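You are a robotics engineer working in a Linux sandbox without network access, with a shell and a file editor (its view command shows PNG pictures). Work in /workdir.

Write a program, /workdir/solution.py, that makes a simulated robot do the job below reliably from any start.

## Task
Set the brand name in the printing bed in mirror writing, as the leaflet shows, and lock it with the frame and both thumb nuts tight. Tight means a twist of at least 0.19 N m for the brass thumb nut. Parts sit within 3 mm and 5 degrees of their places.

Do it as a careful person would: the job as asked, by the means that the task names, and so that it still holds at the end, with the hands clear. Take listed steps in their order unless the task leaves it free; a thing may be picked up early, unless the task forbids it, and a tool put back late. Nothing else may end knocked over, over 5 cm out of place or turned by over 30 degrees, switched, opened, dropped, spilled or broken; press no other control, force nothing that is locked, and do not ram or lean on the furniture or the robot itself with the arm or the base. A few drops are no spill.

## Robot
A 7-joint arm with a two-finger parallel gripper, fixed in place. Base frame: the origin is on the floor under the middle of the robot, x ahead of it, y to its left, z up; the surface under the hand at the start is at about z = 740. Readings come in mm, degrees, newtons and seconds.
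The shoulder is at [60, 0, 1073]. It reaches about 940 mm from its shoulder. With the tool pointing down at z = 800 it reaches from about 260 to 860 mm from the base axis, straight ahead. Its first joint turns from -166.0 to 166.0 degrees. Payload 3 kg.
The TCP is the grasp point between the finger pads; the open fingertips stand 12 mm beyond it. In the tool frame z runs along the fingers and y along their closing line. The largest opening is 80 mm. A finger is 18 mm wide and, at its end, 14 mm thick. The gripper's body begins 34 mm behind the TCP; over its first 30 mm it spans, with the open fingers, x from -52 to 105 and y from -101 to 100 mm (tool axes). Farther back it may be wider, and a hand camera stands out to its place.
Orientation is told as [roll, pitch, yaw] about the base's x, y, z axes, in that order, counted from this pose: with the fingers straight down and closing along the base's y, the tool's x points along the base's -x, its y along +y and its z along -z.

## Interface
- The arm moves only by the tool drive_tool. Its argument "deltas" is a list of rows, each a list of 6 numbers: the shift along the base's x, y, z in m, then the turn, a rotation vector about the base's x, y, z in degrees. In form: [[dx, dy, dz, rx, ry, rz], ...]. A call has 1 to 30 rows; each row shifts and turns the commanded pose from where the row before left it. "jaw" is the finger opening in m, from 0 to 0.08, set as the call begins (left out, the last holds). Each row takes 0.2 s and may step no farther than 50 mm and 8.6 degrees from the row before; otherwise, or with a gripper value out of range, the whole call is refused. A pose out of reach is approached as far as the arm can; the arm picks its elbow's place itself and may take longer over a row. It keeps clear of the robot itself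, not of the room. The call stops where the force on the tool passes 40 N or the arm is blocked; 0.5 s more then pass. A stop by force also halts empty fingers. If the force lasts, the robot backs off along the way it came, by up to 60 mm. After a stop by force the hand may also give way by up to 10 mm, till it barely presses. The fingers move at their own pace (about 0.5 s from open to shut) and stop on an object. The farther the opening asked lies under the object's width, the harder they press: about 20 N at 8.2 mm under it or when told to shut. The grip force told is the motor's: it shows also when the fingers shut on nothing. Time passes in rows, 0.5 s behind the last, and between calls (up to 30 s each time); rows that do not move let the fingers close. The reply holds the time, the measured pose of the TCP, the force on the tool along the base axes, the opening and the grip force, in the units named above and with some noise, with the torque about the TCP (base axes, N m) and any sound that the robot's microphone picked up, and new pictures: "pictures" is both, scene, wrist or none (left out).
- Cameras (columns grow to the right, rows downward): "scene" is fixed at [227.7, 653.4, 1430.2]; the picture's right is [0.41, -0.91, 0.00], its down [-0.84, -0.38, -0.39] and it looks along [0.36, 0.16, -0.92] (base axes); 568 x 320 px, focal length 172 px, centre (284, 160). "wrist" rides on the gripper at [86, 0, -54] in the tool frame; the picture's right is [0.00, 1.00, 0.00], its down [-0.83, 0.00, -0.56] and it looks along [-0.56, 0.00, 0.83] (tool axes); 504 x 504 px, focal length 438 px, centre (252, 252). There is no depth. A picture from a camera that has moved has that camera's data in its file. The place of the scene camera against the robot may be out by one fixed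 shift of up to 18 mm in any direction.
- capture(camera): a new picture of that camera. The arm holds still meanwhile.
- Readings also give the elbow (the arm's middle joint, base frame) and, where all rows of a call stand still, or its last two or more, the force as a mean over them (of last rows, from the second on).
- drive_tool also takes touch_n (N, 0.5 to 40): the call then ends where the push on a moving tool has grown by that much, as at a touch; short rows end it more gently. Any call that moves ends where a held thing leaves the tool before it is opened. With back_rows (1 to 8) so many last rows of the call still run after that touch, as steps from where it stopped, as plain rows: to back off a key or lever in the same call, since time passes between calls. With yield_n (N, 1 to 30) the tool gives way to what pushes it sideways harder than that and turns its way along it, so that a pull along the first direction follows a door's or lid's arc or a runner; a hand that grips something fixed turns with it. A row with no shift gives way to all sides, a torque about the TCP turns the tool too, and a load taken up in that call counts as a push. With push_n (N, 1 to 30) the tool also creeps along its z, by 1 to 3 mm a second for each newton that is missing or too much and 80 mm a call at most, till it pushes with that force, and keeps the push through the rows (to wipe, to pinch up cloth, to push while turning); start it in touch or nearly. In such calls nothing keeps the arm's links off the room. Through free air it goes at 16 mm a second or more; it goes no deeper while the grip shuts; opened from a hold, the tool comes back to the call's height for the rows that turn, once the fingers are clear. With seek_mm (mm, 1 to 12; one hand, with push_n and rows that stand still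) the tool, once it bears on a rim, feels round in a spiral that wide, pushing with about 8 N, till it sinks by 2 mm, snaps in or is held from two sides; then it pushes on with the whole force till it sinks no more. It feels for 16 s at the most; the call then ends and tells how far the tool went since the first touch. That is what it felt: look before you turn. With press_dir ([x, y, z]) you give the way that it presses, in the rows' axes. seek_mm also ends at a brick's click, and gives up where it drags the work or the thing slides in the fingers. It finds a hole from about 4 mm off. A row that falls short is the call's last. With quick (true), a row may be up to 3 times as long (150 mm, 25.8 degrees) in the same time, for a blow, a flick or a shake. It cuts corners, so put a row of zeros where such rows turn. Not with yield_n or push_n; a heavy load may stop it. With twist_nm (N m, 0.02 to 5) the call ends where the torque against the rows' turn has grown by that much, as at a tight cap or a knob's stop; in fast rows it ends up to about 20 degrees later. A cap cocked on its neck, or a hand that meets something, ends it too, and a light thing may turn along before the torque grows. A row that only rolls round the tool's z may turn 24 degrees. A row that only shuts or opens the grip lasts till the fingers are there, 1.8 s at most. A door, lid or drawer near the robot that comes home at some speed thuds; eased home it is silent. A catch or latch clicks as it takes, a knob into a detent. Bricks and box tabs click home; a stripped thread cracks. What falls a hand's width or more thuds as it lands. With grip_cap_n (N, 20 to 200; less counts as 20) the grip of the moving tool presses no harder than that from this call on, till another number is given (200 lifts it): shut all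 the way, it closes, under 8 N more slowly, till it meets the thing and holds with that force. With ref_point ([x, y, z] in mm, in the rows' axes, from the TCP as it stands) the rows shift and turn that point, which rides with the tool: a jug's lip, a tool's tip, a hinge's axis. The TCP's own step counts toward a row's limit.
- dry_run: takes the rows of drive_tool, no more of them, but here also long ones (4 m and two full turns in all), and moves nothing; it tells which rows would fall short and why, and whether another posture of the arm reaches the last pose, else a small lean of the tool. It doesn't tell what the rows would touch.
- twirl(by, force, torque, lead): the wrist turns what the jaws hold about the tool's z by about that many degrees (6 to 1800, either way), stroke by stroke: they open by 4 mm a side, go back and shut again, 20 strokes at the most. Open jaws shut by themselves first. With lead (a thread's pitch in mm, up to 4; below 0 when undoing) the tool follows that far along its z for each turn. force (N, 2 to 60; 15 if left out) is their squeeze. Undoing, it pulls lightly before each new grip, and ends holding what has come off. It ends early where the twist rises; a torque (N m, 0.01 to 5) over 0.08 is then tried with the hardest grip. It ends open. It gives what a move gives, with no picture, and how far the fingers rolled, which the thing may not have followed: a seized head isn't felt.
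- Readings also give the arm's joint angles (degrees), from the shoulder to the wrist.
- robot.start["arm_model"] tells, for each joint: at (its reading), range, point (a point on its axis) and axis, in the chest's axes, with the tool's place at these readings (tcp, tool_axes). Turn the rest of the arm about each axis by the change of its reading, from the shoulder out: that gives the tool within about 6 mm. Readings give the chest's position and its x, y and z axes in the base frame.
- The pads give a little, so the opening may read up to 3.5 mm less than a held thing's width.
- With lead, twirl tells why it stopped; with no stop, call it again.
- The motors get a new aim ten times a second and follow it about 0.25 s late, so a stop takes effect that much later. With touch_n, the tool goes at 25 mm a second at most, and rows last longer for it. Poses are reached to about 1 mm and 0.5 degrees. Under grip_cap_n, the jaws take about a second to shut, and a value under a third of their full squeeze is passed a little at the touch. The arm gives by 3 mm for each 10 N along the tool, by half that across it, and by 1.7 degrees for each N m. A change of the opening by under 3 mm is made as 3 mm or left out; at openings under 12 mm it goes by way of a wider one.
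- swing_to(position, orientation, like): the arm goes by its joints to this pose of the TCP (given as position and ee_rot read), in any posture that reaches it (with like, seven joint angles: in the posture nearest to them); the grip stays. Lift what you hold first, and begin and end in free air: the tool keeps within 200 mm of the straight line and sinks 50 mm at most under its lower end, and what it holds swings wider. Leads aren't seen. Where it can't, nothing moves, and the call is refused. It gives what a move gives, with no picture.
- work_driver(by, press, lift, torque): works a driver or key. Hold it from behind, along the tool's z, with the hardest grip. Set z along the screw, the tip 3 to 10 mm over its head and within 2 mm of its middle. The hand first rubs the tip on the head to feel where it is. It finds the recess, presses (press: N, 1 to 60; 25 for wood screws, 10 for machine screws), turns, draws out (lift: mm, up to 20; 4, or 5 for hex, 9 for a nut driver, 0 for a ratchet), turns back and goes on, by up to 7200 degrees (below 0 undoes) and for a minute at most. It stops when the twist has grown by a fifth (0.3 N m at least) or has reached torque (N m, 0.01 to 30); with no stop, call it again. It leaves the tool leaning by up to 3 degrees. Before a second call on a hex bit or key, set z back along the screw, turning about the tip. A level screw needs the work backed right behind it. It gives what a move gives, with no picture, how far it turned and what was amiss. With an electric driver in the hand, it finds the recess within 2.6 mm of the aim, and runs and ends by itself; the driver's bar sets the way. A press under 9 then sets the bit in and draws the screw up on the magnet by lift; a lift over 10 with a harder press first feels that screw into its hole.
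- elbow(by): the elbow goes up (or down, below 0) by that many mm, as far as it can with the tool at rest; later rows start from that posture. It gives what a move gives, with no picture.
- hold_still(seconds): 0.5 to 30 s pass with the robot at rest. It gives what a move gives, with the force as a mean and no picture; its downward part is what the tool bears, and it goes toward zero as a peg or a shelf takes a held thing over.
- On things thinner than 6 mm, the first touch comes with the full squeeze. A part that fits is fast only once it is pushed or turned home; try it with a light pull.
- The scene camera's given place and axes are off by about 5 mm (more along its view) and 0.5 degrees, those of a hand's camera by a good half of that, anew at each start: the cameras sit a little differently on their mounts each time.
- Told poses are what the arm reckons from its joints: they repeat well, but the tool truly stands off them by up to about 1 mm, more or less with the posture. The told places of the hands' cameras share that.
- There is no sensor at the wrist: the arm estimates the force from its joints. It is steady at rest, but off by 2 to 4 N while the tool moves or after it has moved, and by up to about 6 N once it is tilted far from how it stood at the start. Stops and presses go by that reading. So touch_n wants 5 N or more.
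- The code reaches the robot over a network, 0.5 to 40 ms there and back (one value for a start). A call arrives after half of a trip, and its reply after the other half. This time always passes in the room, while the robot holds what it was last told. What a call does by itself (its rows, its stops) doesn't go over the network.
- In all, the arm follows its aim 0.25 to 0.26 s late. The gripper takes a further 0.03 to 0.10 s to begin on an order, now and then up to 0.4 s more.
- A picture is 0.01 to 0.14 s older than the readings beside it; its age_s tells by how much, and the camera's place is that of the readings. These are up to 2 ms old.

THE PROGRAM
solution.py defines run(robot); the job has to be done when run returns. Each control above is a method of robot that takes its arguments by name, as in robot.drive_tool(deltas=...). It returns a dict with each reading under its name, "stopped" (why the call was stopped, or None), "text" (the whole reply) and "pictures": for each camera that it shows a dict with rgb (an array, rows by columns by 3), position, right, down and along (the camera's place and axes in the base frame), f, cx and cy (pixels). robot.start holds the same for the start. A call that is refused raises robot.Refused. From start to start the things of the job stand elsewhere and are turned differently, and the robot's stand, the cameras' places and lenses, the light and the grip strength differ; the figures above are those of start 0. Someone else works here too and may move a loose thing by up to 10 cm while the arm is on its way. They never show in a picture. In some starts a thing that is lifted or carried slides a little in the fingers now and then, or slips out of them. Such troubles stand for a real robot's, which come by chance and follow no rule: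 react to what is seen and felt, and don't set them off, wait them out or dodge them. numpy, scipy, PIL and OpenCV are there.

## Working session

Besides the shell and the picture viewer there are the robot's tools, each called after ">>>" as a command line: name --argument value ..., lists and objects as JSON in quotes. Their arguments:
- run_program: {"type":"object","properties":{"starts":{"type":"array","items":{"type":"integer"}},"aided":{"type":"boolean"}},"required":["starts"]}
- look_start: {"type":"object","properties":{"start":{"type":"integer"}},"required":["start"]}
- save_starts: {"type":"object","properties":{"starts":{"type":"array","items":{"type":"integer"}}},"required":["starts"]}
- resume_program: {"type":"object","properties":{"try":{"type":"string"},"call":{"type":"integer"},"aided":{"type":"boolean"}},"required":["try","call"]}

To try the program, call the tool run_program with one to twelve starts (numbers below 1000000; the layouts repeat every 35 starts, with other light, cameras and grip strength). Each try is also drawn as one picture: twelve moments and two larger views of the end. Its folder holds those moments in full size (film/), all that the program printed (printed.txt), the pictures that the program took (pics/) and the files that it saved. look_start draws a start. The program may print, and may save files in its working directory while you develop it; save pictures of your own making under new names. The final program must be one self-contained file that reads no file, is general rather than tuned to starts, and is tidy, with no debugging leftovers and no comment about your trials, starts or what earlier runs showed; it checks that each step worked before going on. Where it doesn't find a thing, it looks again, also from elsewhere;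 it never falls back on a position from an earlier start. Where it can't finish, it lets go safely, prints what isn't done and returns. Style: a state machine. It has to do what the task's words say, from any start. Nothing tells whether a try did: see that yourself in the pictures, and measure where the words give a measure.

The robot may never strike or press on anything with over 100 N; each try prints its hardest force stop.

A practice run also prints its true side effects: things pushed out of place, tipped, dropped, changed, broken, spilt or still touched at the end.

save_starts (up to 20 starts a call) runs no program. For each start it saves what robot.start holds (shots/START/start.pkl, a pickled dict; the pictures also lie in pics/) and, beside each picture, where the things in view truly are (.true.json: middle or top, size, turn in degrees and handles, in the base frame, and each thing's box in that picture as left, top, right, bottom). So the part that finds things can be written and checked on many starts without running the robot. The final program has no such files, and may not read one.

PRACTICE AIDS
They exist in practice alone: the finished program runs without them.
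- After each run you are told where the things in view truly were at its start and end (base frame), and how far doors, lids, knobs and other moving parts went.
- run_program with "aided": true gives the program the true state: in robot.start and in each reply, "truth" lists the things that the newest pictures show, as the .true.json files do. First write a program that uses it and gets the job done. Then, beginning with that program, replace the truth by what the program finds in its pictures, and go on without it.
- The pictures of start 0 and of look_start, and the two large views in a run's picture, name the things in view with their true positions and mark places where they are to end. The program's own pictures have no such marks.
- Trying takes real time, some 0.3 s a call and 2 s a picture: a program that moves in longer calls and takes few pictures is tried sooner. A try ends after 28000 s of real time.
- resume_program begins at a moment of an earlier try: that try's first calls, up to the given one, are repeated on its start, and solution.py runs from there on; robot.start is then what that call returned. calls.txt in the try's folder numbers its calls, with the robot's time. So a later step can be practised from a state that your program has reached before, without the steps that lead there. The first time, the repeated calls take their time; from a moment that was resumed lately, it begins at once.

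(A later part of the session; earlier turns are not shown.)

>>> run_program --starts '[187,188,189,190,191,192,193,194,195,196,197,198]' --aided false

```text
start 187: the program ran to its end; ended at 1147 s after 623 calls; force stops 1, the hardest at 40 N; side effects: none; picture: runs/040_start187/film.png
truly, at the start (base frame, mm): letter m block middle [88.0, 681.0, 756.0], turned 97.0 degrees; letter a block middle [228.0, 645.0, 756.0], turned -152.0 degrees; letter r block middle [520.0, 214.0, 756.0], turned 12.0 degrees; letter l block middle [600.0, 299.0, 756.0], turned 93.0 degrees; letter i block middle [379.0, 224.0, 756.0], turned 160.0 degrees; letter c block middle [179.0, 567.0, 756.0], turned -68.0 degrees; letter o block middle [337.0, 276.0, 756.0], turned -30.0 degrees; letter t block middle [68.0, 602.0, 756.0], turned 126.0 degrees; locking frame middle [440.0, 558.0, 754.0], turned -47.0 degrees; brass thumb nut middle [246.0, 393.0, 747.0], turned -83.0 degrees; brass thumb nut middle [550.0, 355.0, 747.0], turned -49.0 degrees; pour cone middle [-16.0, 677.0, 758.0], turned -135.0 degrees; corner post middle [48.0, 755.0, 775.0], turned -45.0 degrees; doughnut pattern middle [-83.0, 745.0, 749.0], turned -135.0 degrees; corner post middle [-9.0, 812.0, 775.0], turned -45.0 degrees; corner post middle [104.0, 812.0, 775.0], turned -45.0 degrees
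truly, at the end (base frame, mm): letter m block middle [412.0, 376.0, 768.0], turned -45.0 degrees; letter a block middle [392.0, 395.0, 768.0], turned -45.0 degrees; letter r block middle [375.0, 413.0, 768.0], turned -45.0 degrees; letter l block middle [359.0, 428.0, 768.0], turned -45.0 degrees; letter i block middle [348.0, 440.0, 768.0], turned -45.0 degrees; letter c block middle [336.0, 452.0, 768.0], turned -45.0 degrees; letter o block middle [319.0, 469.0, 768.0], turned 135.0 degrees; letter t block middle [303.0, 485.0, 768.0], turned -46.0 degrees; locking frame middle [358.0, 430.0, 764.0], turned 135.0 degrees; brass thumb nut middle [267.0, 522.0, 774.0], turned -1.0 degrees; brass thumb nut middle [450.0, 337.0, 774.0], turned -21.0 degrees; printing bed middle [358.0, 430.0, 759.0], turned -45.0 degrees; frame rest middle [470.0, 504.0, 747.0], turned -53.0 degrees; leaflet middle [563.0, 703.0, 873.0], turned -46.0 degrees
truly, parts that move: light switch rocker turns from -7 (shut) to 7 (open) degrees: 7 at the start, 7 to 7 on the way, 7 at the end

start 188: the program ran to its end; ended at 985 s after 547 calls; force stops 0; side effects: none; picture: runs/040_start188/film.png
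truly, at the start (base frame, mm): letter m block middle [228.0, 460.0, 756.0], turned 129.0 degrees; letter a block middle [142.0, 735.0, 756.0], turned -70.0 degrees; letter r block middle [524.0, 230.0, 756.0], turned -147.0 degrees; letter l block middle [599.0, 339.0, 756.0], turned -71.0 degrees; letter i block middle [675.0, 302.0, 756.0], turned 164.0 degrees; letter c block middle [170.0, 536.0, 756.0], turned 149.0 degrees; letter o block middle [633.0, 496.0, 756.0], turned 177.0 degrees; letter t block middle [310.0, 333.0, 756.0], turned -48.0 degrees; locking frame middle [436.0, 615.0, 754.0], turned 149.0 degrees; brass thumb nut middle [313.0, 403.0, 747.0], turned 102.0 degrees; printing bed middle [394.0, 465.0, 759.0], turned -45.0 degrees
truly, at the end (base frame, mm): letter m block middle [447.0, 412.0, 768.0], turned -45.0 degrees; letter a block middle [428.0, 432.0, 768.0], turned -45.0 degrees; letter r block middle [411.0, 449.0, 768.0], turned -45.0 degrees; letter l block middle [395.0, 464.0, 768.0], turned -45.0 degrees; letter i block middle [384.0, 476.0, 768.0], turned -45.0 degrees; letter c block middle [372.0, 489.0, 768.0], turned -45.0 degrees; letter o block middle [355.0, 505.0, 768.0], turned 134.0 degrees; letter t block middle [339.0, 521.0, 768.0], turned -46.0 degrees; locking frame middle [394.0, 465.0, 764.0], turned -45.0 degrees; brass thumb nut middle [303.0, 558.0, 774.0], turned 146.0 degrees; brass thumb nut middle [485.0, 373.0, 774.0], turned 152.0 degrees; printing bed middle [394.0, 465.0, 759.0], turned -45.0 degrees; frame rest middle [478.0, 572.0, 747.0], turned -46.0 degrees; leaflet middle [592.0, 751.0, 873.0], turned -49.0 degrees
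truly, parts that move: light switch rocker turns from -7 (shut) to 7 (open) degrees: 7 at the start, 7 to 7 on the way, 7 at the end

start 189: the program ran to its end; ended at 993 s after 549 calls; force stops 0; side effects: none; picture: runs/040_start189/film.png
truly, at the start (base frame, mm): letter m block middle [189.0, 554.0, 756.0], turned 70.0 degrees; letter a block middle [231.0, 472.0, 756.0], turned -170.0 degrees; letter r block middle [589.0, 343.0, 756.0], turned -140.0 degrees; letter l block middle [436.0, 284.0, 756.0], turned -4.0 degrees; letter i block middle [333.0, 358.0, 756.0], turned -137.0 degrees; letter c block middle [284.0, 395.0, 756.0], turned -15.0 degrees; letter o block middle [487.0, 333.0, 756.0], turned -166.0 degrees; letter t block middle [14.0, 757.0, 756.0], turned -141.0 degrees; locking frame middle [468.0, 535.0, 756.0], turned -38.0 degrees; printing bed middle [324.0, 536.0, 759.0], turned -45.0 degrees; frame rest middle [405.0, 617.0, 747.0], turned -45.0 degrees
truly, at the end (base frame, mm): letter m block middle [376.0, 482.0, 768.0], turned -46.0 degrees; letter a block middle [356.0, 502.0, 768.0], turned -46.0 degrees; letter r block middle [339.0, 519.0, 768.0], turned -46.0 degrees; letter l block middle [324.0, 535.0, 768.0], turned -46.0 degrees; letter i block middle [312.0, 546.0, 768.0], turned -46.0 degrees; letter c block middle [300.0, 559.0, 768.0], turned -46.0 degrees; letter o block middle [284.0, 576.0, 768.0], turned -46.0 degrees; letter t block middle [268.0, 592.0, 768.0], turned -46.0 degrees; locking frame middle [322.0, 536.0, 764.0], turned 134.0 degrees; brass thumb nut middle [413.0, 442.0, 774.0], turned 126.0 degrees; brass thumb nut middle [232.0, 629.0, 774.0], turned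 -41.0 degrees; printing bed middle [323.0, 536.0, 759.0], turned -46.0 degrees; frame rest middle [405.0, 617.0, 747.0], turned -45.0 degrees; leaflet middle [549.0, 806.0, 873.0], turned -46.0 degrees
truly, parts that move: light switch rocker turns from -7 (shut) to 7 (open) degrees: 7 at the start, 7 to 7 on the way, 7 at the end

start 190: the program ran to its end; ended at 911 s after 538 calls; force stops 0; side effects: none; picture: runs/040_start190/film.png
truly, at the start (base frame, mm): letter m block middle [75.0, 657.0, 756.0], turned 28.0 degrees; letter a block middle [232.0, 583.0, 756.0], turned 133.0 degrees; letter r block middle [337.0, 414.0, 756.0], turned 101.0 degrees; letter l block middle [427.0, 340.0, 756.0], turned 141.0 degrees; letter i block middle [634.0, 382.0, 756.0], turned 138.0 degrees; letter c block middle [394.0, 383.0, 756.0], turned -50.0 degrees; letter o block middle [655.0, 283.0, 756.0], turned 126.0 degrees; letter t block middle [295.0, 469.0, 756.0], turned 1.0 degrees; locking frame middle [471.0, 639.0, 756.0], turned -57.0 degrees; brass thumb nut middle [499.0, 288.0, 747.0], turned -23.0 degrees; printing bed middle [430.0, 501.0, 759.0], turned -45.0 degrees; frame rest middle [471.0, 639.0, 747.0], turned -57.0 degrees
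truly, at the end (base frame, mm): letter m block middle [484.0, 447.0, 768.0], turned -45.0 degrees; letter a block middle [464.0, 467.0, 768.0], turned -45.0 degrees; letter r block middle [447.0, 484.0, 768.0], turned -45.0 degrees; letter l block middle [432.0, 499.0, 768.0], turned -45.0 degrees; letter i block middle [420.0, 511.0, 768.0], turned -45.0 degrees; letter c block middle [407.0, 523.0, 768.0], turned -45.0 degrees; letter o block middle [391.0, 540.0, 768.0], turned -45.0 degrees; letter t block middle [374.0, 556.0, 768.0], turned -46.0 degrees; locking frame middle [431.0, 501.0, 764.0], turned -45.0 degrees; brass thumb nut middle [522.0, 409.0, 774.0], turned -8.0 degrees; brass thumb nut middle [338.0, 593.0, 774.0], turned 26.0 degrees; printing bed middle [430.0, 501.0, 759.0], turned -45.0 degrees; frame rest middle [472.0, 639.0, 747.0], turned -56.0 degrees; leaflet middle [669.0, 707.0, 873.0], turned -40.0 degrees
truly, parts that move: light switch rocker turns from -7 (shut) to 7 (open) degrees: 7 at the start, 7 to 7 on the way, 7 at the end

start 191: the program ran to its end; ended at 968 s after 552 calls; force stops 0; side effects: none; picture: runs/040_start191/film.png
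truly, at the start (base frame, mm): letter m block middle [136.0, 524.0, 756.0], turned 89.0 degrees; letter a block middle [208.0, 337.0, 756.0], turned 113.0 degrees; letter r block middle [486.0, 215.0, 756.0], turned -67.0 degrees; letter l block middle [578.0, 400.0, 756.0], turned -99.0 degrees; letter i block middle [545.0, 309.0, 756.0], turned 68.0 degrees; letter c block middle [265.0, 394.0, 756.0], turned -157.0 degrees; letter o block middle [318.0, 293.0, 756.0], turned -46.0 degrees; letter t block middle [181.0, 443.0, 756.0], turned -133.0 degrees; locking frame middle [397.0, 550.0, 756.0], turned -36.0 degrees; brass thumb nut middle [423.0, 161.0, 747.0], turned -134.0 degrees; printing bed middle [359.0, 430.0, 759.0], turned -45.0 degrees; corner post middle [48.0, 755.0, 775.0], turned -45.0 degrees; frame rest middle [397.0, 550.0, 747.0], turned -36.0 degrees; doughnut pattern middle [-83.0, 745.0, 749.0], turned -135.0 degrees; corner post middle [105.0, 812.0, 775.0], turned -45.0 degrees
truly, at the end (base frame, mm): letter m block middle [412.0, 375.0, 768.0], turned -45.0 degrees; letter a block middle [392.0, 395.0, 768.0], turned -45.0 degrees; letter r block middle [375.0, 413.0, 768.0], turned -45.0 degrees; letter l block middle [360.0, 428.0, 768.0], turned -45.0 degrees; letter i block middle [348.0, 439.0, 768.0], turned 135.0 degrees; letter c block middle [336.0, 452.0, 768.0], turned -45.0 degrees; letter o block middle [319.0, 469.0, 768.0], turned -46.0 degrees; letter t block middle [303.0, 485.0, 768.0], turned -46.0 degrees; locking frame middle [359.0, 429.0, 764.0], turned 135.0 degrees; brass thumb nut middle [267.0, 521.0, 774.0], turned 0.0 degrees; brass thumb nut middle [450.0, 336.0, 774.0], turned -91.0 degrees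; printing bed middle [358.0, 429.0, 759.0], turned -45.0 degrees; frame rest middle [398.0, 550.0, 747.0], turned -36.0 degrees; leaflet middle [591.0, 700.0, 873.0], turned -40.0 degrees
truly, parts that move: light switch rocker turns from -7 (shut) to 7 (open) degrees: 7 at the start, 7 to 7 on the way, 7 at the end

start 192: the program ran to its end; ended at 1072 s after 569 calls; force stops 0; side effects: none; picture: runs/040_start192/film.png
truly, at the start (base frame, mm): letter m block middle [141.0, 751.0, 756.0], turned 134.0 degrees; letter a block middle [-10.0, 612.0, 756.0], turned 88.0 degrees; letter r block middle [426.0, 266.0, 756.0], turned 10.0 degrees; letter l block middle [301.0, 332.0, 756.0], turned 112.0 degrees; letter i block middle [528.0, 392.0, 756.0], turned 173.0 degrees; letter c block middle [223.0, 740.0, 756.0], turned 38.0 degrees; letter o block middle [136.0, 466.0, 756.0], turned 56.0 degrees; letter t block middle [213.0, 445.0, 756.0], turned 119.0 degrees; locking frame middle [377.0, 607.0, 756.0], turned 130.0 degrees; brass thumb nut middle [105.0, 547.0, 747.0], turned -176.0 degrees; brass thumb nut middle [490.0, 288.0, 747.0], turned 169.0 degrees; printing bed middle [288.0, 501.0, 759.0], turned -45.0 degrees; frame rest middle [372.0, 583.0, 747.0], turned -42.0 degrees
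truly, at the end (base frame, mm): letter m block middle [341.0, 446.0, 768.0], turned -45.0 degrees; letter a block middle [322.0, 466.0, 768.0], turned -45.0 degrees; letter r block middle [304.0, 484.0, 768.0], turned -45.0 degrees; letter l block middle [289.0, 499.0, 768.0], turned -45.0 degrees; letter i block middle [277.0, 511.0, 768.0], turned -45.0 degrees; letter c block middle [265.0, 523.0, 768.0], turned -45.0 degrees; letter o block middle [249.0, 540.0, 768.0], turned 135.0 degrees; letter t block middle [232.0, 556.0, 768.0], turned -45.0 degrees; locking frame middle [287.0, 500.0, 764.0], turned 135.0 degrees; brass thumb nut middle [196.0, 593.0, 774.0], turned -127.0 degrees; brass thumb nut middle [379.0, 408.0, 774.0], turned -162.0 degrees; printing bed middle [288.0, 500.0, 759.0], turned -45.0 degrees; frame rest middle [372.0, 583.0, 747.0], turned -42.0 degrees; leaflet middle [562.0, 701.0, 873.0], turned -40.0 degrees

start 193: the program ran to its end; ended at 866 s after 513 calls; force stops 0; side effects: none; picture: runs/040_start193/film.png
truly, at the start (base frame, mm): letter m block middle [152.0, 723.0, 756.0], turned 178.0 degrees; letter a block middle [267.0, 501.0, 756.0], turned -104.0 degrees; letter r block middle [355.0, 444.0, 756.0], turned -64.0 degrees; letter l block middle [597.0, 361.0, 756.0], turned -66.0 degrees; letter i block middle [384.0, 506.0, 756.0], turned -30.0 degrees; letter c block middle [304.0, 764.0, 756.0], turned -66.0 degrees; letter o block middle [506.0, 306.0, 756.0], turned -49.0 degrees; letter t block middle [244.0, 575.0, 756.0], turned -164.0 degrees; locking frame middle [629.0, 528.0, 756.0], turned -43.0 degrees; brass thumb nut middle [248.0, 693.0, 747.0], turned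 133.0 degrees; brass thumb nut middle [509.0, 374.0, 747.0], turned -79.0 degrees; printing bed middle [430.0, 571.0, 759.0], turned -45.0 degrees; pour cone middle [55.0, 819.0, 758.0], turned -135.0 degrees; frame rest middle [538.0, 614.0, 747.0], turned -44.0 degrees
truly, at the end (base frame, mm): letter m block middle [484.0, 518.0, 768.0], turned -45.0 degrees; letter a block middle [464.0, 538.0, 768.0], turned -45.0 degrees; letter r block middle [446.0, 555.0, 768.0], turned -45.0 degrees; letter l block middle [431.0, 570.0, 768.0], turned -45.0 degrees; letter i block middle [419.0, 581.0, 768.0], turned -45.0 degrees; letter c block middle [407.0, 594.0, 768.0], turned -45.0 degrees; letter o block middle [391.0, 610.0, 768.0], turned 135.0 degrees; letter t block middle [374.0, 627.0, 768.0], turned -46.0 degrees; locking frame middle [430.0, 571.0, 764.0], turned 135.0 degrees; brass thumb nut middle [338.0, 663.0, 774.0], turned 1.0 degrees; brass thumb nut middle [522.0, 479.0, 774.0], turned -50.0 degrees; printing bed middle [430.0, 571.0, 759.0], turned -45.0 degrees; frame rest middle [535.0, 612.0, 747.0], turned -46.0 degrees; leaflet middle [731.0, 725.0, 873.0], turned -55.0 degrees

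start 194: the program ran to its end; ended at 1233 s after 623 calls; force stops 0; side effects: none; picture: runs/040_start194/film.png
truly, at the start (base frame, mm): letter m block middle [539.0, 582.0, 756.0], turned -133.0 degrees; letter a block middle [567.0, 421.0, 756.0], turned 164.0 degrees; letter r block middle [834.0, 43.0, 756.0], turned 88.0 degrees; letter l block middle [495.0, 163.0, 756.0], turned -92.0 degrees; letter i block middle [551.0, 29.0, 756.0], turned -75.0 degrees; letter c block middle [536.0, 215.0, 756.0], turned 67.0 degrees; letter o block middle [803.0, -75.0, 756.0], turned 20.0 degrees; letter t block middle [518.0, 327.0, 756.0], turned -45.0 degrees; locking frame middle [825.0, 227.0, 751.0], turned 94.0 degrees
truly, at the end (base frame, mm): letter m block middle [658.0, 125.0, 768.0], turned -90.0 degrees; letter a block middle [658.0, 153.0, 768.0], turned -90.0 degrees; letter r block middle [658.0, 177.0, 768.0], turned -90.0 degrees; letter l block middle [658.0, 199.0, 768.0], turned -90.0 degrees; letter i block middle [658.0, 215.0, 768.0], turned 90.0 degrees; letter c block middle [658.0, 233.0, 768.0], turned -90.0 degrees; letter o block middle [658.0, 256.0, 768.0], turned 90.0 degrees; letter t block middle [658.0, 279.0, 768.0], turned -91.0 degrees; locking frame middle [658.0, 201.0, 764.0], turned 90.0 degrees; brass thumb nut middle [657.0, 71.0, 774.0], turned -56.0 degrees; brass thumb nut middle [658.0, 331.0, 774.0], turned 109.0 degrees; printing bed middle [658.0, 201.0, 759.0], turned -90.0 degrees; frame rest middle [773.0, 199.0, 747.0], turned -90.0 degrees; leaflet middle [986.0, 200.0, 873.0], turned -90.0 degrees
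truly, parts that move: light switch rocker turns from -7 (shut) to 7 (open) degrees: 7 at the start, 7 to 7 on the way, 7 at the end

start 195: the program ran to its end; ended at 1054 s after 575 calls; force stops 0; side effects: none; picture: runs/040_start195/film.png
truly, at the start (base frame, mm): letter m block middle [84.0, 654.0, 756.0], turned 93.0 degrees; letter a block middle [-23.0, 620.0, 756.0], turned 73.0 degrees; letter r block middle [124.0, 454.0, 756.0], turned 170.0 degrees; letter l block middle [380.0, 298.0, 756.0], turned -5.0 degrees; letter i block middle [255.0, 286.0, 756.0], turned 1.0 degrees; letter c block middle [102.0, 793.0, 756.0], turned -93.0 degrees; letter o block middle [453.0, 347.0, 756.0], turned -63.0 degrees; letter t block middle [50.0, 499.0, 756.0], turned 135.0 degrees; locking frame middle [337.0, 516.0, 756.0], turned -46.0 degrees; brass thumb nut middle [199.0, 394.0, 747.0], turned 30.0 degrees; printing bed middle [253.0, 465.0, 759.0], turned -45.0 degrees; frame rest middle [337.0, 516.0, 747.0], turned -46.0 degrees; leaflet middle [409.0, 726.0, 873.0], turned -36.0 degrees
truly, at the end (base frame, mm): letter m block middle [307.0, 412.0, 768.0], turned -45.0 degrees; letter a block middle [287.0, 432.0, 768.0], turned -45.0 degrees; letter r block middle [269.0, 449.0, 768.0], turned -45.0 degrees; letter l block middle [254.0, 464.0, 768.0], turned -45.0 degrees; letter i block middle [243.0, 476.0, 768.0], turned 135.0 degrees; letter c block middle [230.0, 488.0, 768.0], turned -45.0 degrees; letter o block middle [214.0, 505.0, 768.0], turned -45.0 degrees; letter t block middle [198.0, 521.0, 768.0], turned -46.0 degrees; locking frame middle [253.0, 466.0, 764.0], turned -45.0 degrees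; brass thumb nut middle [161.0, 558.0, 774.0], turned -148.0 degrees; brass thumb nut middle [345.0, 374.0, 774.0], turned 58.0 degrees; printing bed middle [253.0, 466.0, 759.0], turned -45.0 degrees; frame rest middle [338.0, 516.0, 747.0], turned -46.0 degrees; leaflet middle [409.0, 726.0, 873.0], turned -36.0 degrees
truly, parts that move: light switch rocker turns from -7 (shut) to 7 (open) degrees: 7 at the start, 7 to 7 on the way, 7 at the end

start 196: the program ran to its end; ended at 934 s after 545 calls; force stops 0; side effects: none; picture: runs/040_start196/film.png
truly, at the start (base frame, mm): letter m block middle [201.0, 489.0, 756.0], turned -147.0 degrees; letter a block middle [186.0, 763.0, 756.0], turned -154.0 degrees; letter r block middle [580.0, 434.0, 756.0], turned -2.0 degrees; letter l block middle [349.0, 272.0, 756.0], turned -143.0 degrees; letter i block middle [431.0, 311.0, 756.0], turned -80.0 degrees; letter c block middle [162.0, 551.0, 756.0], turned -179.0 degrees; letter o block middle [266.0, 467.0, 756.0], turned -14.0 degrees; letter t block middle [307.0, 394.0, 756.0], turned 81.0 degrees; locking frame middle [448.0, 634.0, 756.0], turned -50.0 degrees; brass thumb nut middle [42.0, 592.0, 747.0], turned -89.0 degrees; brass thumb nut middle [531.0, 384.0, 747.0], turned 8.0 degrees
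truly, at the end (base frame, mm): letter m block middle [376.0, 481.0, 768.0], turned -46.0 degrees; letter a block middle [356.0, 501.0, 768.0], turned -46.0 degrees; letter r block middle [339.0, 518.0, 768.0], turned -46.0 degrees; letter l block middle [324.0, 534.0, 768.0], turned -46.0 degrees; letter i block middle [313.0, 546.0, 768.0], turned -46.0 degrees; letter c block middle [300.0, 558.0, 768.0], turned -46.0 degrees; letter o block middle [284.0, 575.0, 768.0], turned 134.0 degrees; letter t block middle [268.0, 591.0, 768.0], turned -46.0 degrees; locking frame middle [323.0, 534.0, 764.0], turned -46.0 degrees; brass thumb nut middle [414.0, 442.0, 774.0], turned -123.0 degrees; brass thumb nut middle [232.0, 628.0, 774.0], turned 57.0 degrees; printing bed middle [323.0, 535.0, 759.0], turned -46.0 degrees; frame rest middle [449.0, 635.0, 747.0], turned -50.0 degrees; leaflet middle [599.0, 739.0, 873.0], turned -49.0 degrees

start 197: the program ran to its end; ended at 1289 s after 667 calls; force stops 0; side effects: none; picture: runs/040_start197/film.png
truly, at the start (base frame, mm): letter m block middle [266.0, 552.0, 756.0], turned -137.0 degrees; letter a block middle [263.0, 428.0, 756.0], turned 100.0 degrees; letter r block middle [466.0, 315.0, 756.0], turned 10.0 degrees; letter l block middle [601.0, 379.0, 756.0], turned -38.0 degrees; letter i block middle [569.0, 404.0, 756.0], turned 125.0 degrees; letter c block middle [207.0, 689.0, 756.0], turned -45.0 degrees; letter o block middle [392.0, 408.0, 756.0], turned 114.0 degrees; letter t block middle [388.0, 814.0, 756.0], turned -55.0 degrees; locking frame middle [466.0, 626.0, 756.0], turned -40.0 degrees; brass thumb nut middle [319.0, 394.0, 747.0], turned -176.0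 degrees
truly, at the end (base frame, mm): letter m block middle [448.0, 481.0, 768.0], turned -45.0 degrees; letter a block middle [429.0, 501.0, 768.0], turned -45.0 degrees; letter r block middle [412.0, 519.0, 768.0], turned -45.0 degrees; letter l block middle [396.0, 534.0, 768.0], turned -46.0 degrees; letter i block middle [385.0, 546.0, 768.0], turned 134.0 degrees; letter c block middle [372.0, 558.0, 768.0], turned -46.0 degrees; letter o block middle [356.0, 575.0, 768.0], turned 134.0 degrees; letter t block middle [340.0, 591.0, 768.0], turned -46.0 degrees; locking frame middle [395.0, 534.0, 764.0], turned 135.0 degrees; brass thumb nut middle [304.0, 627.0, 774.0], turned 34.0 degrees; brass thumb nut middle [486.0, 442.0, 774.0], turned -171.0 degrees; printing bed middle [395.0, 535.0, 759.0], turned -45.0 degrees; frame rest middle [466.0, 626.0, 747.0], turned -40.0 degrees; leaflet middle [694.0, 675.0, 873.0], turned -48.0 degrees

start 198: the program ran to its end; ended at 981 s after 566 calls; force stops 1, the hardest at 40 N; side effects: none; picture: runs/040_start198/film.png
truly, at the start (base frame, mm): letter m block middle [358.0, 571.0, 756.0], turned 177.0 degrees; letter a block middle [483.0, 453.0, 756.0], turned 105.0 degrees; letter r block middle [549.0, -94.0, 756.0], turned 123.0 degrees; letter l block middle [589.0, -24.0, 756.0], turned -49.0 degrees; letter i block middle [376.0, 30.0, 756.0], turned 94.0 degrees; letter c block middle [403.0, 205.0, 756.0], turned -71.0 degrees; letter o block middle [473.0, -77.0, 756.0], turned -101.0 degrees; letter t block middle [393.0, 280.0, 756.0], turned 44.0 degrees; locking frame middle [613.0, 263.0, 756.0], turned -95.0 degrees; brass thumb nut middle [375.0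, 385.0, 747.0], turned 179.0 degrees; brass thumb nut middle [704.0, -71.0, 747.0], turned 42.0 degrees; printing bed middle [508.0, 200.0, 759.0], turned -90.0 degrees; pour cone middle [418.0, 640.0, 758.0], turned 180.0 degrees; frame rest middle [613.0, 263.0, 747.0], turned -95.0 degrees
truly, at the end (base frame, mm): letter m block middle [506.0, 123.0, 768.0], turned -91.0 degrees; letter a block middle [507.0, 151.0, 768.0], turned -91.0 degrees; letter r block middle [507.0, 176.0, 768.0], turned -91.0 degrees; letter l block middle [507.0, 197.0, 768.0], turned -91.0 degrees; letter i block middle [507.0, 214.0, 768.0], turned 89.0 degrees; letter c block middle [507.0, 231.0, 768.0], turned -91.0 degrees; letter o block middle [508.0, 254.0, 768.0], turned -91.0 degrees; letter t block middle [508.0, 278.0, 768.0], turned -91.0 degrees; locking frame middle [506.0, 199.0, 764.0], turned -91.0 degrees; brass thumb nut middle [508.0, 329.0, 774.0], turned 179.0 degrees; brass thumb nut middle [505.0, 69.0, 774.0], turned 22.0 degrees; printing bed middle [507.0, 199.0, 759.0], turned -91.0 degrees; frame rest middle [613.0, 263.0, 747.0], turned -95.0 degrees; leaflet middle [790.0, 236.0, 873.0], turned -91.0 degrees
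```

```bash
cd /workdir && for s in $(seq 187 198); do echo "== $s: $(wc -c < runs/040_start$s/printed.txt) bytes: $(head -c 300 runs/040_start$s/printed.txt)"; done; ls runs/040_start187; grep -n -i -E "force|stop|left the|slip" runs/040_start187/calls.txt | head -20; echo; grep -n -i -E "force|stop|left the|slip" runs/040_start198/calls.txt | head; sed -n 1,12p runs/040_start187/calls.txt | cut -c1-250
```

```text
== 187: 0 bytes: 
== 188: 0 bytes: 
== 189: 0 bytes: 
== 190: 0 bytes: 
== 191: 0 bytes: 
== 192: 0 bytes: 
== 193: 0 bytes: 
== 194: 0 bytes: 
== 195: 0 bytes: 
== 196: 0 bytes: 
== 197: 0 bytes: 
== 198: 0 bytes: 
calls.txt
film
film.png
pics
printed.txt
solution.py

1 0.9 s drive_tool
2 5.3 s drive_tool
3 8.2 s drive_tool
4 9.6 s swing_to
5 11.7 s drive_tool
6 14.1 s drive_tool
7 18.3 s drive_tool
8 22.0 s drive_tool
9 25.8 s drive_tool
10 28.6 s drive_tool
11 31.5 s drive_tool
12 33.8 s drive_tool
```

View /workdir/runs/040_start187/film.png

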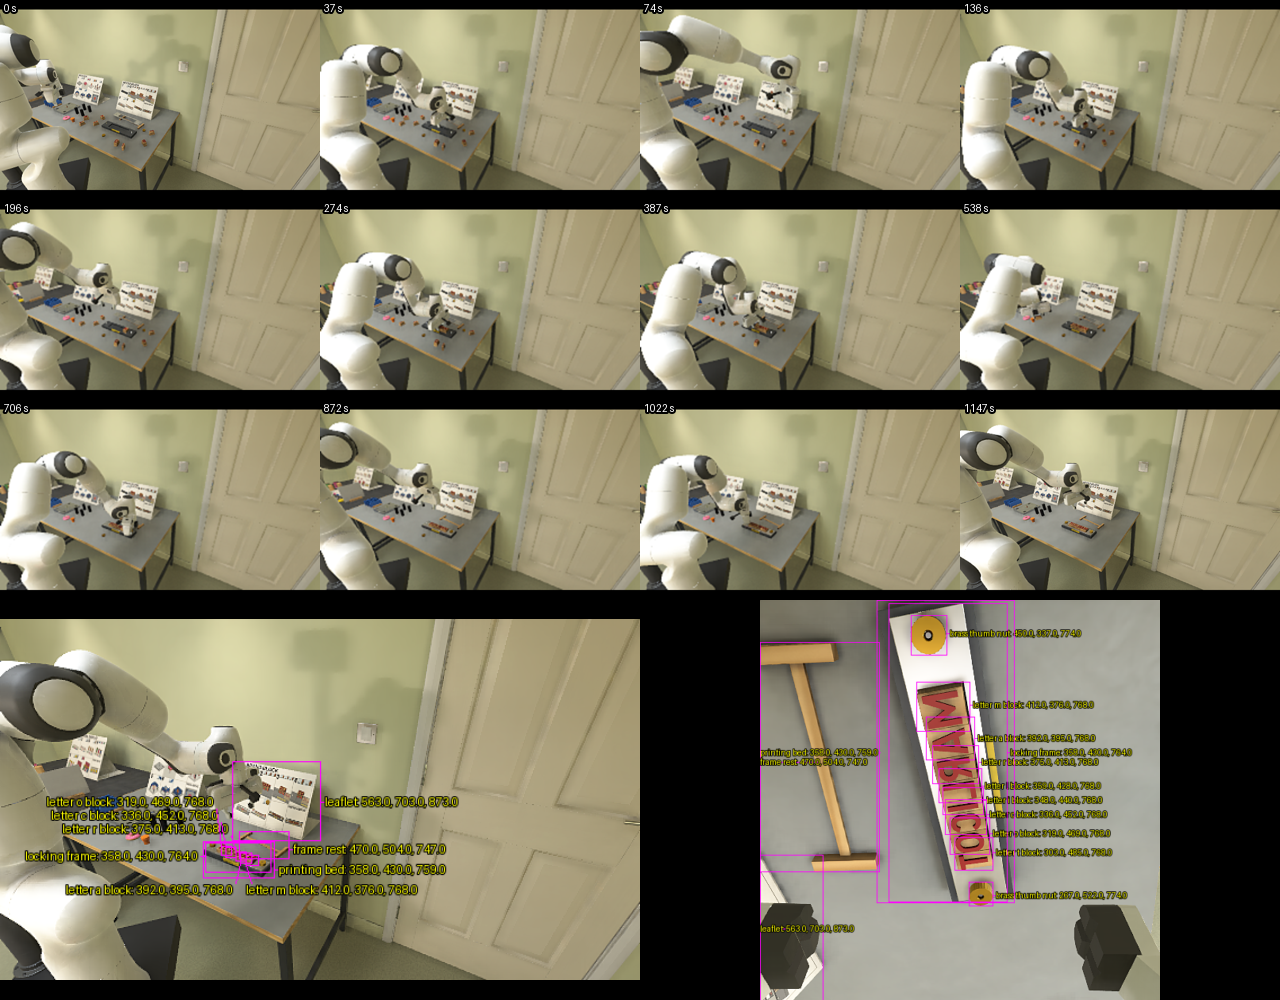

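View /workdir/runs/040_start198/film.png

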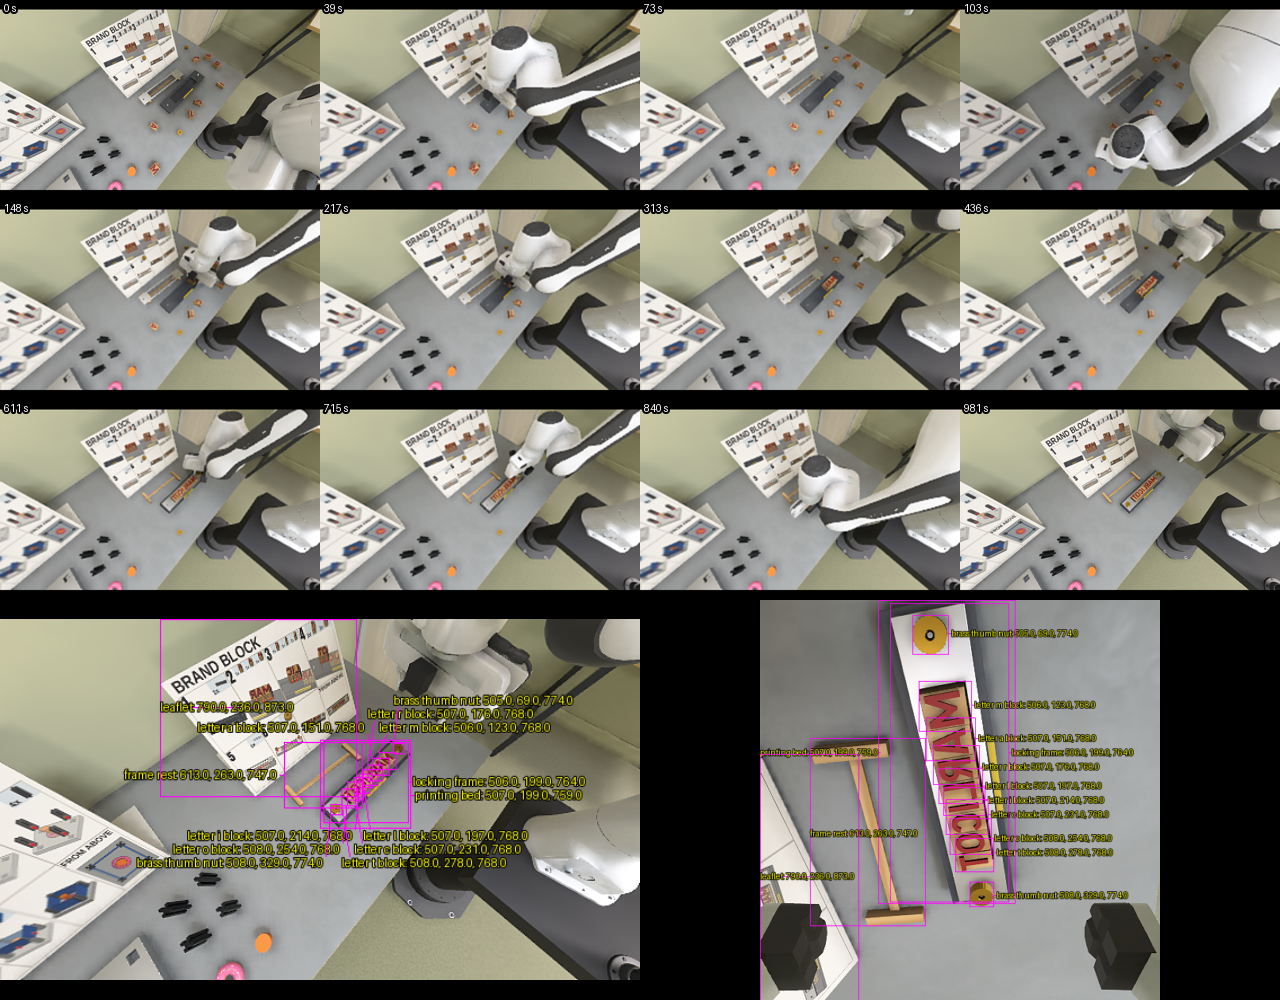

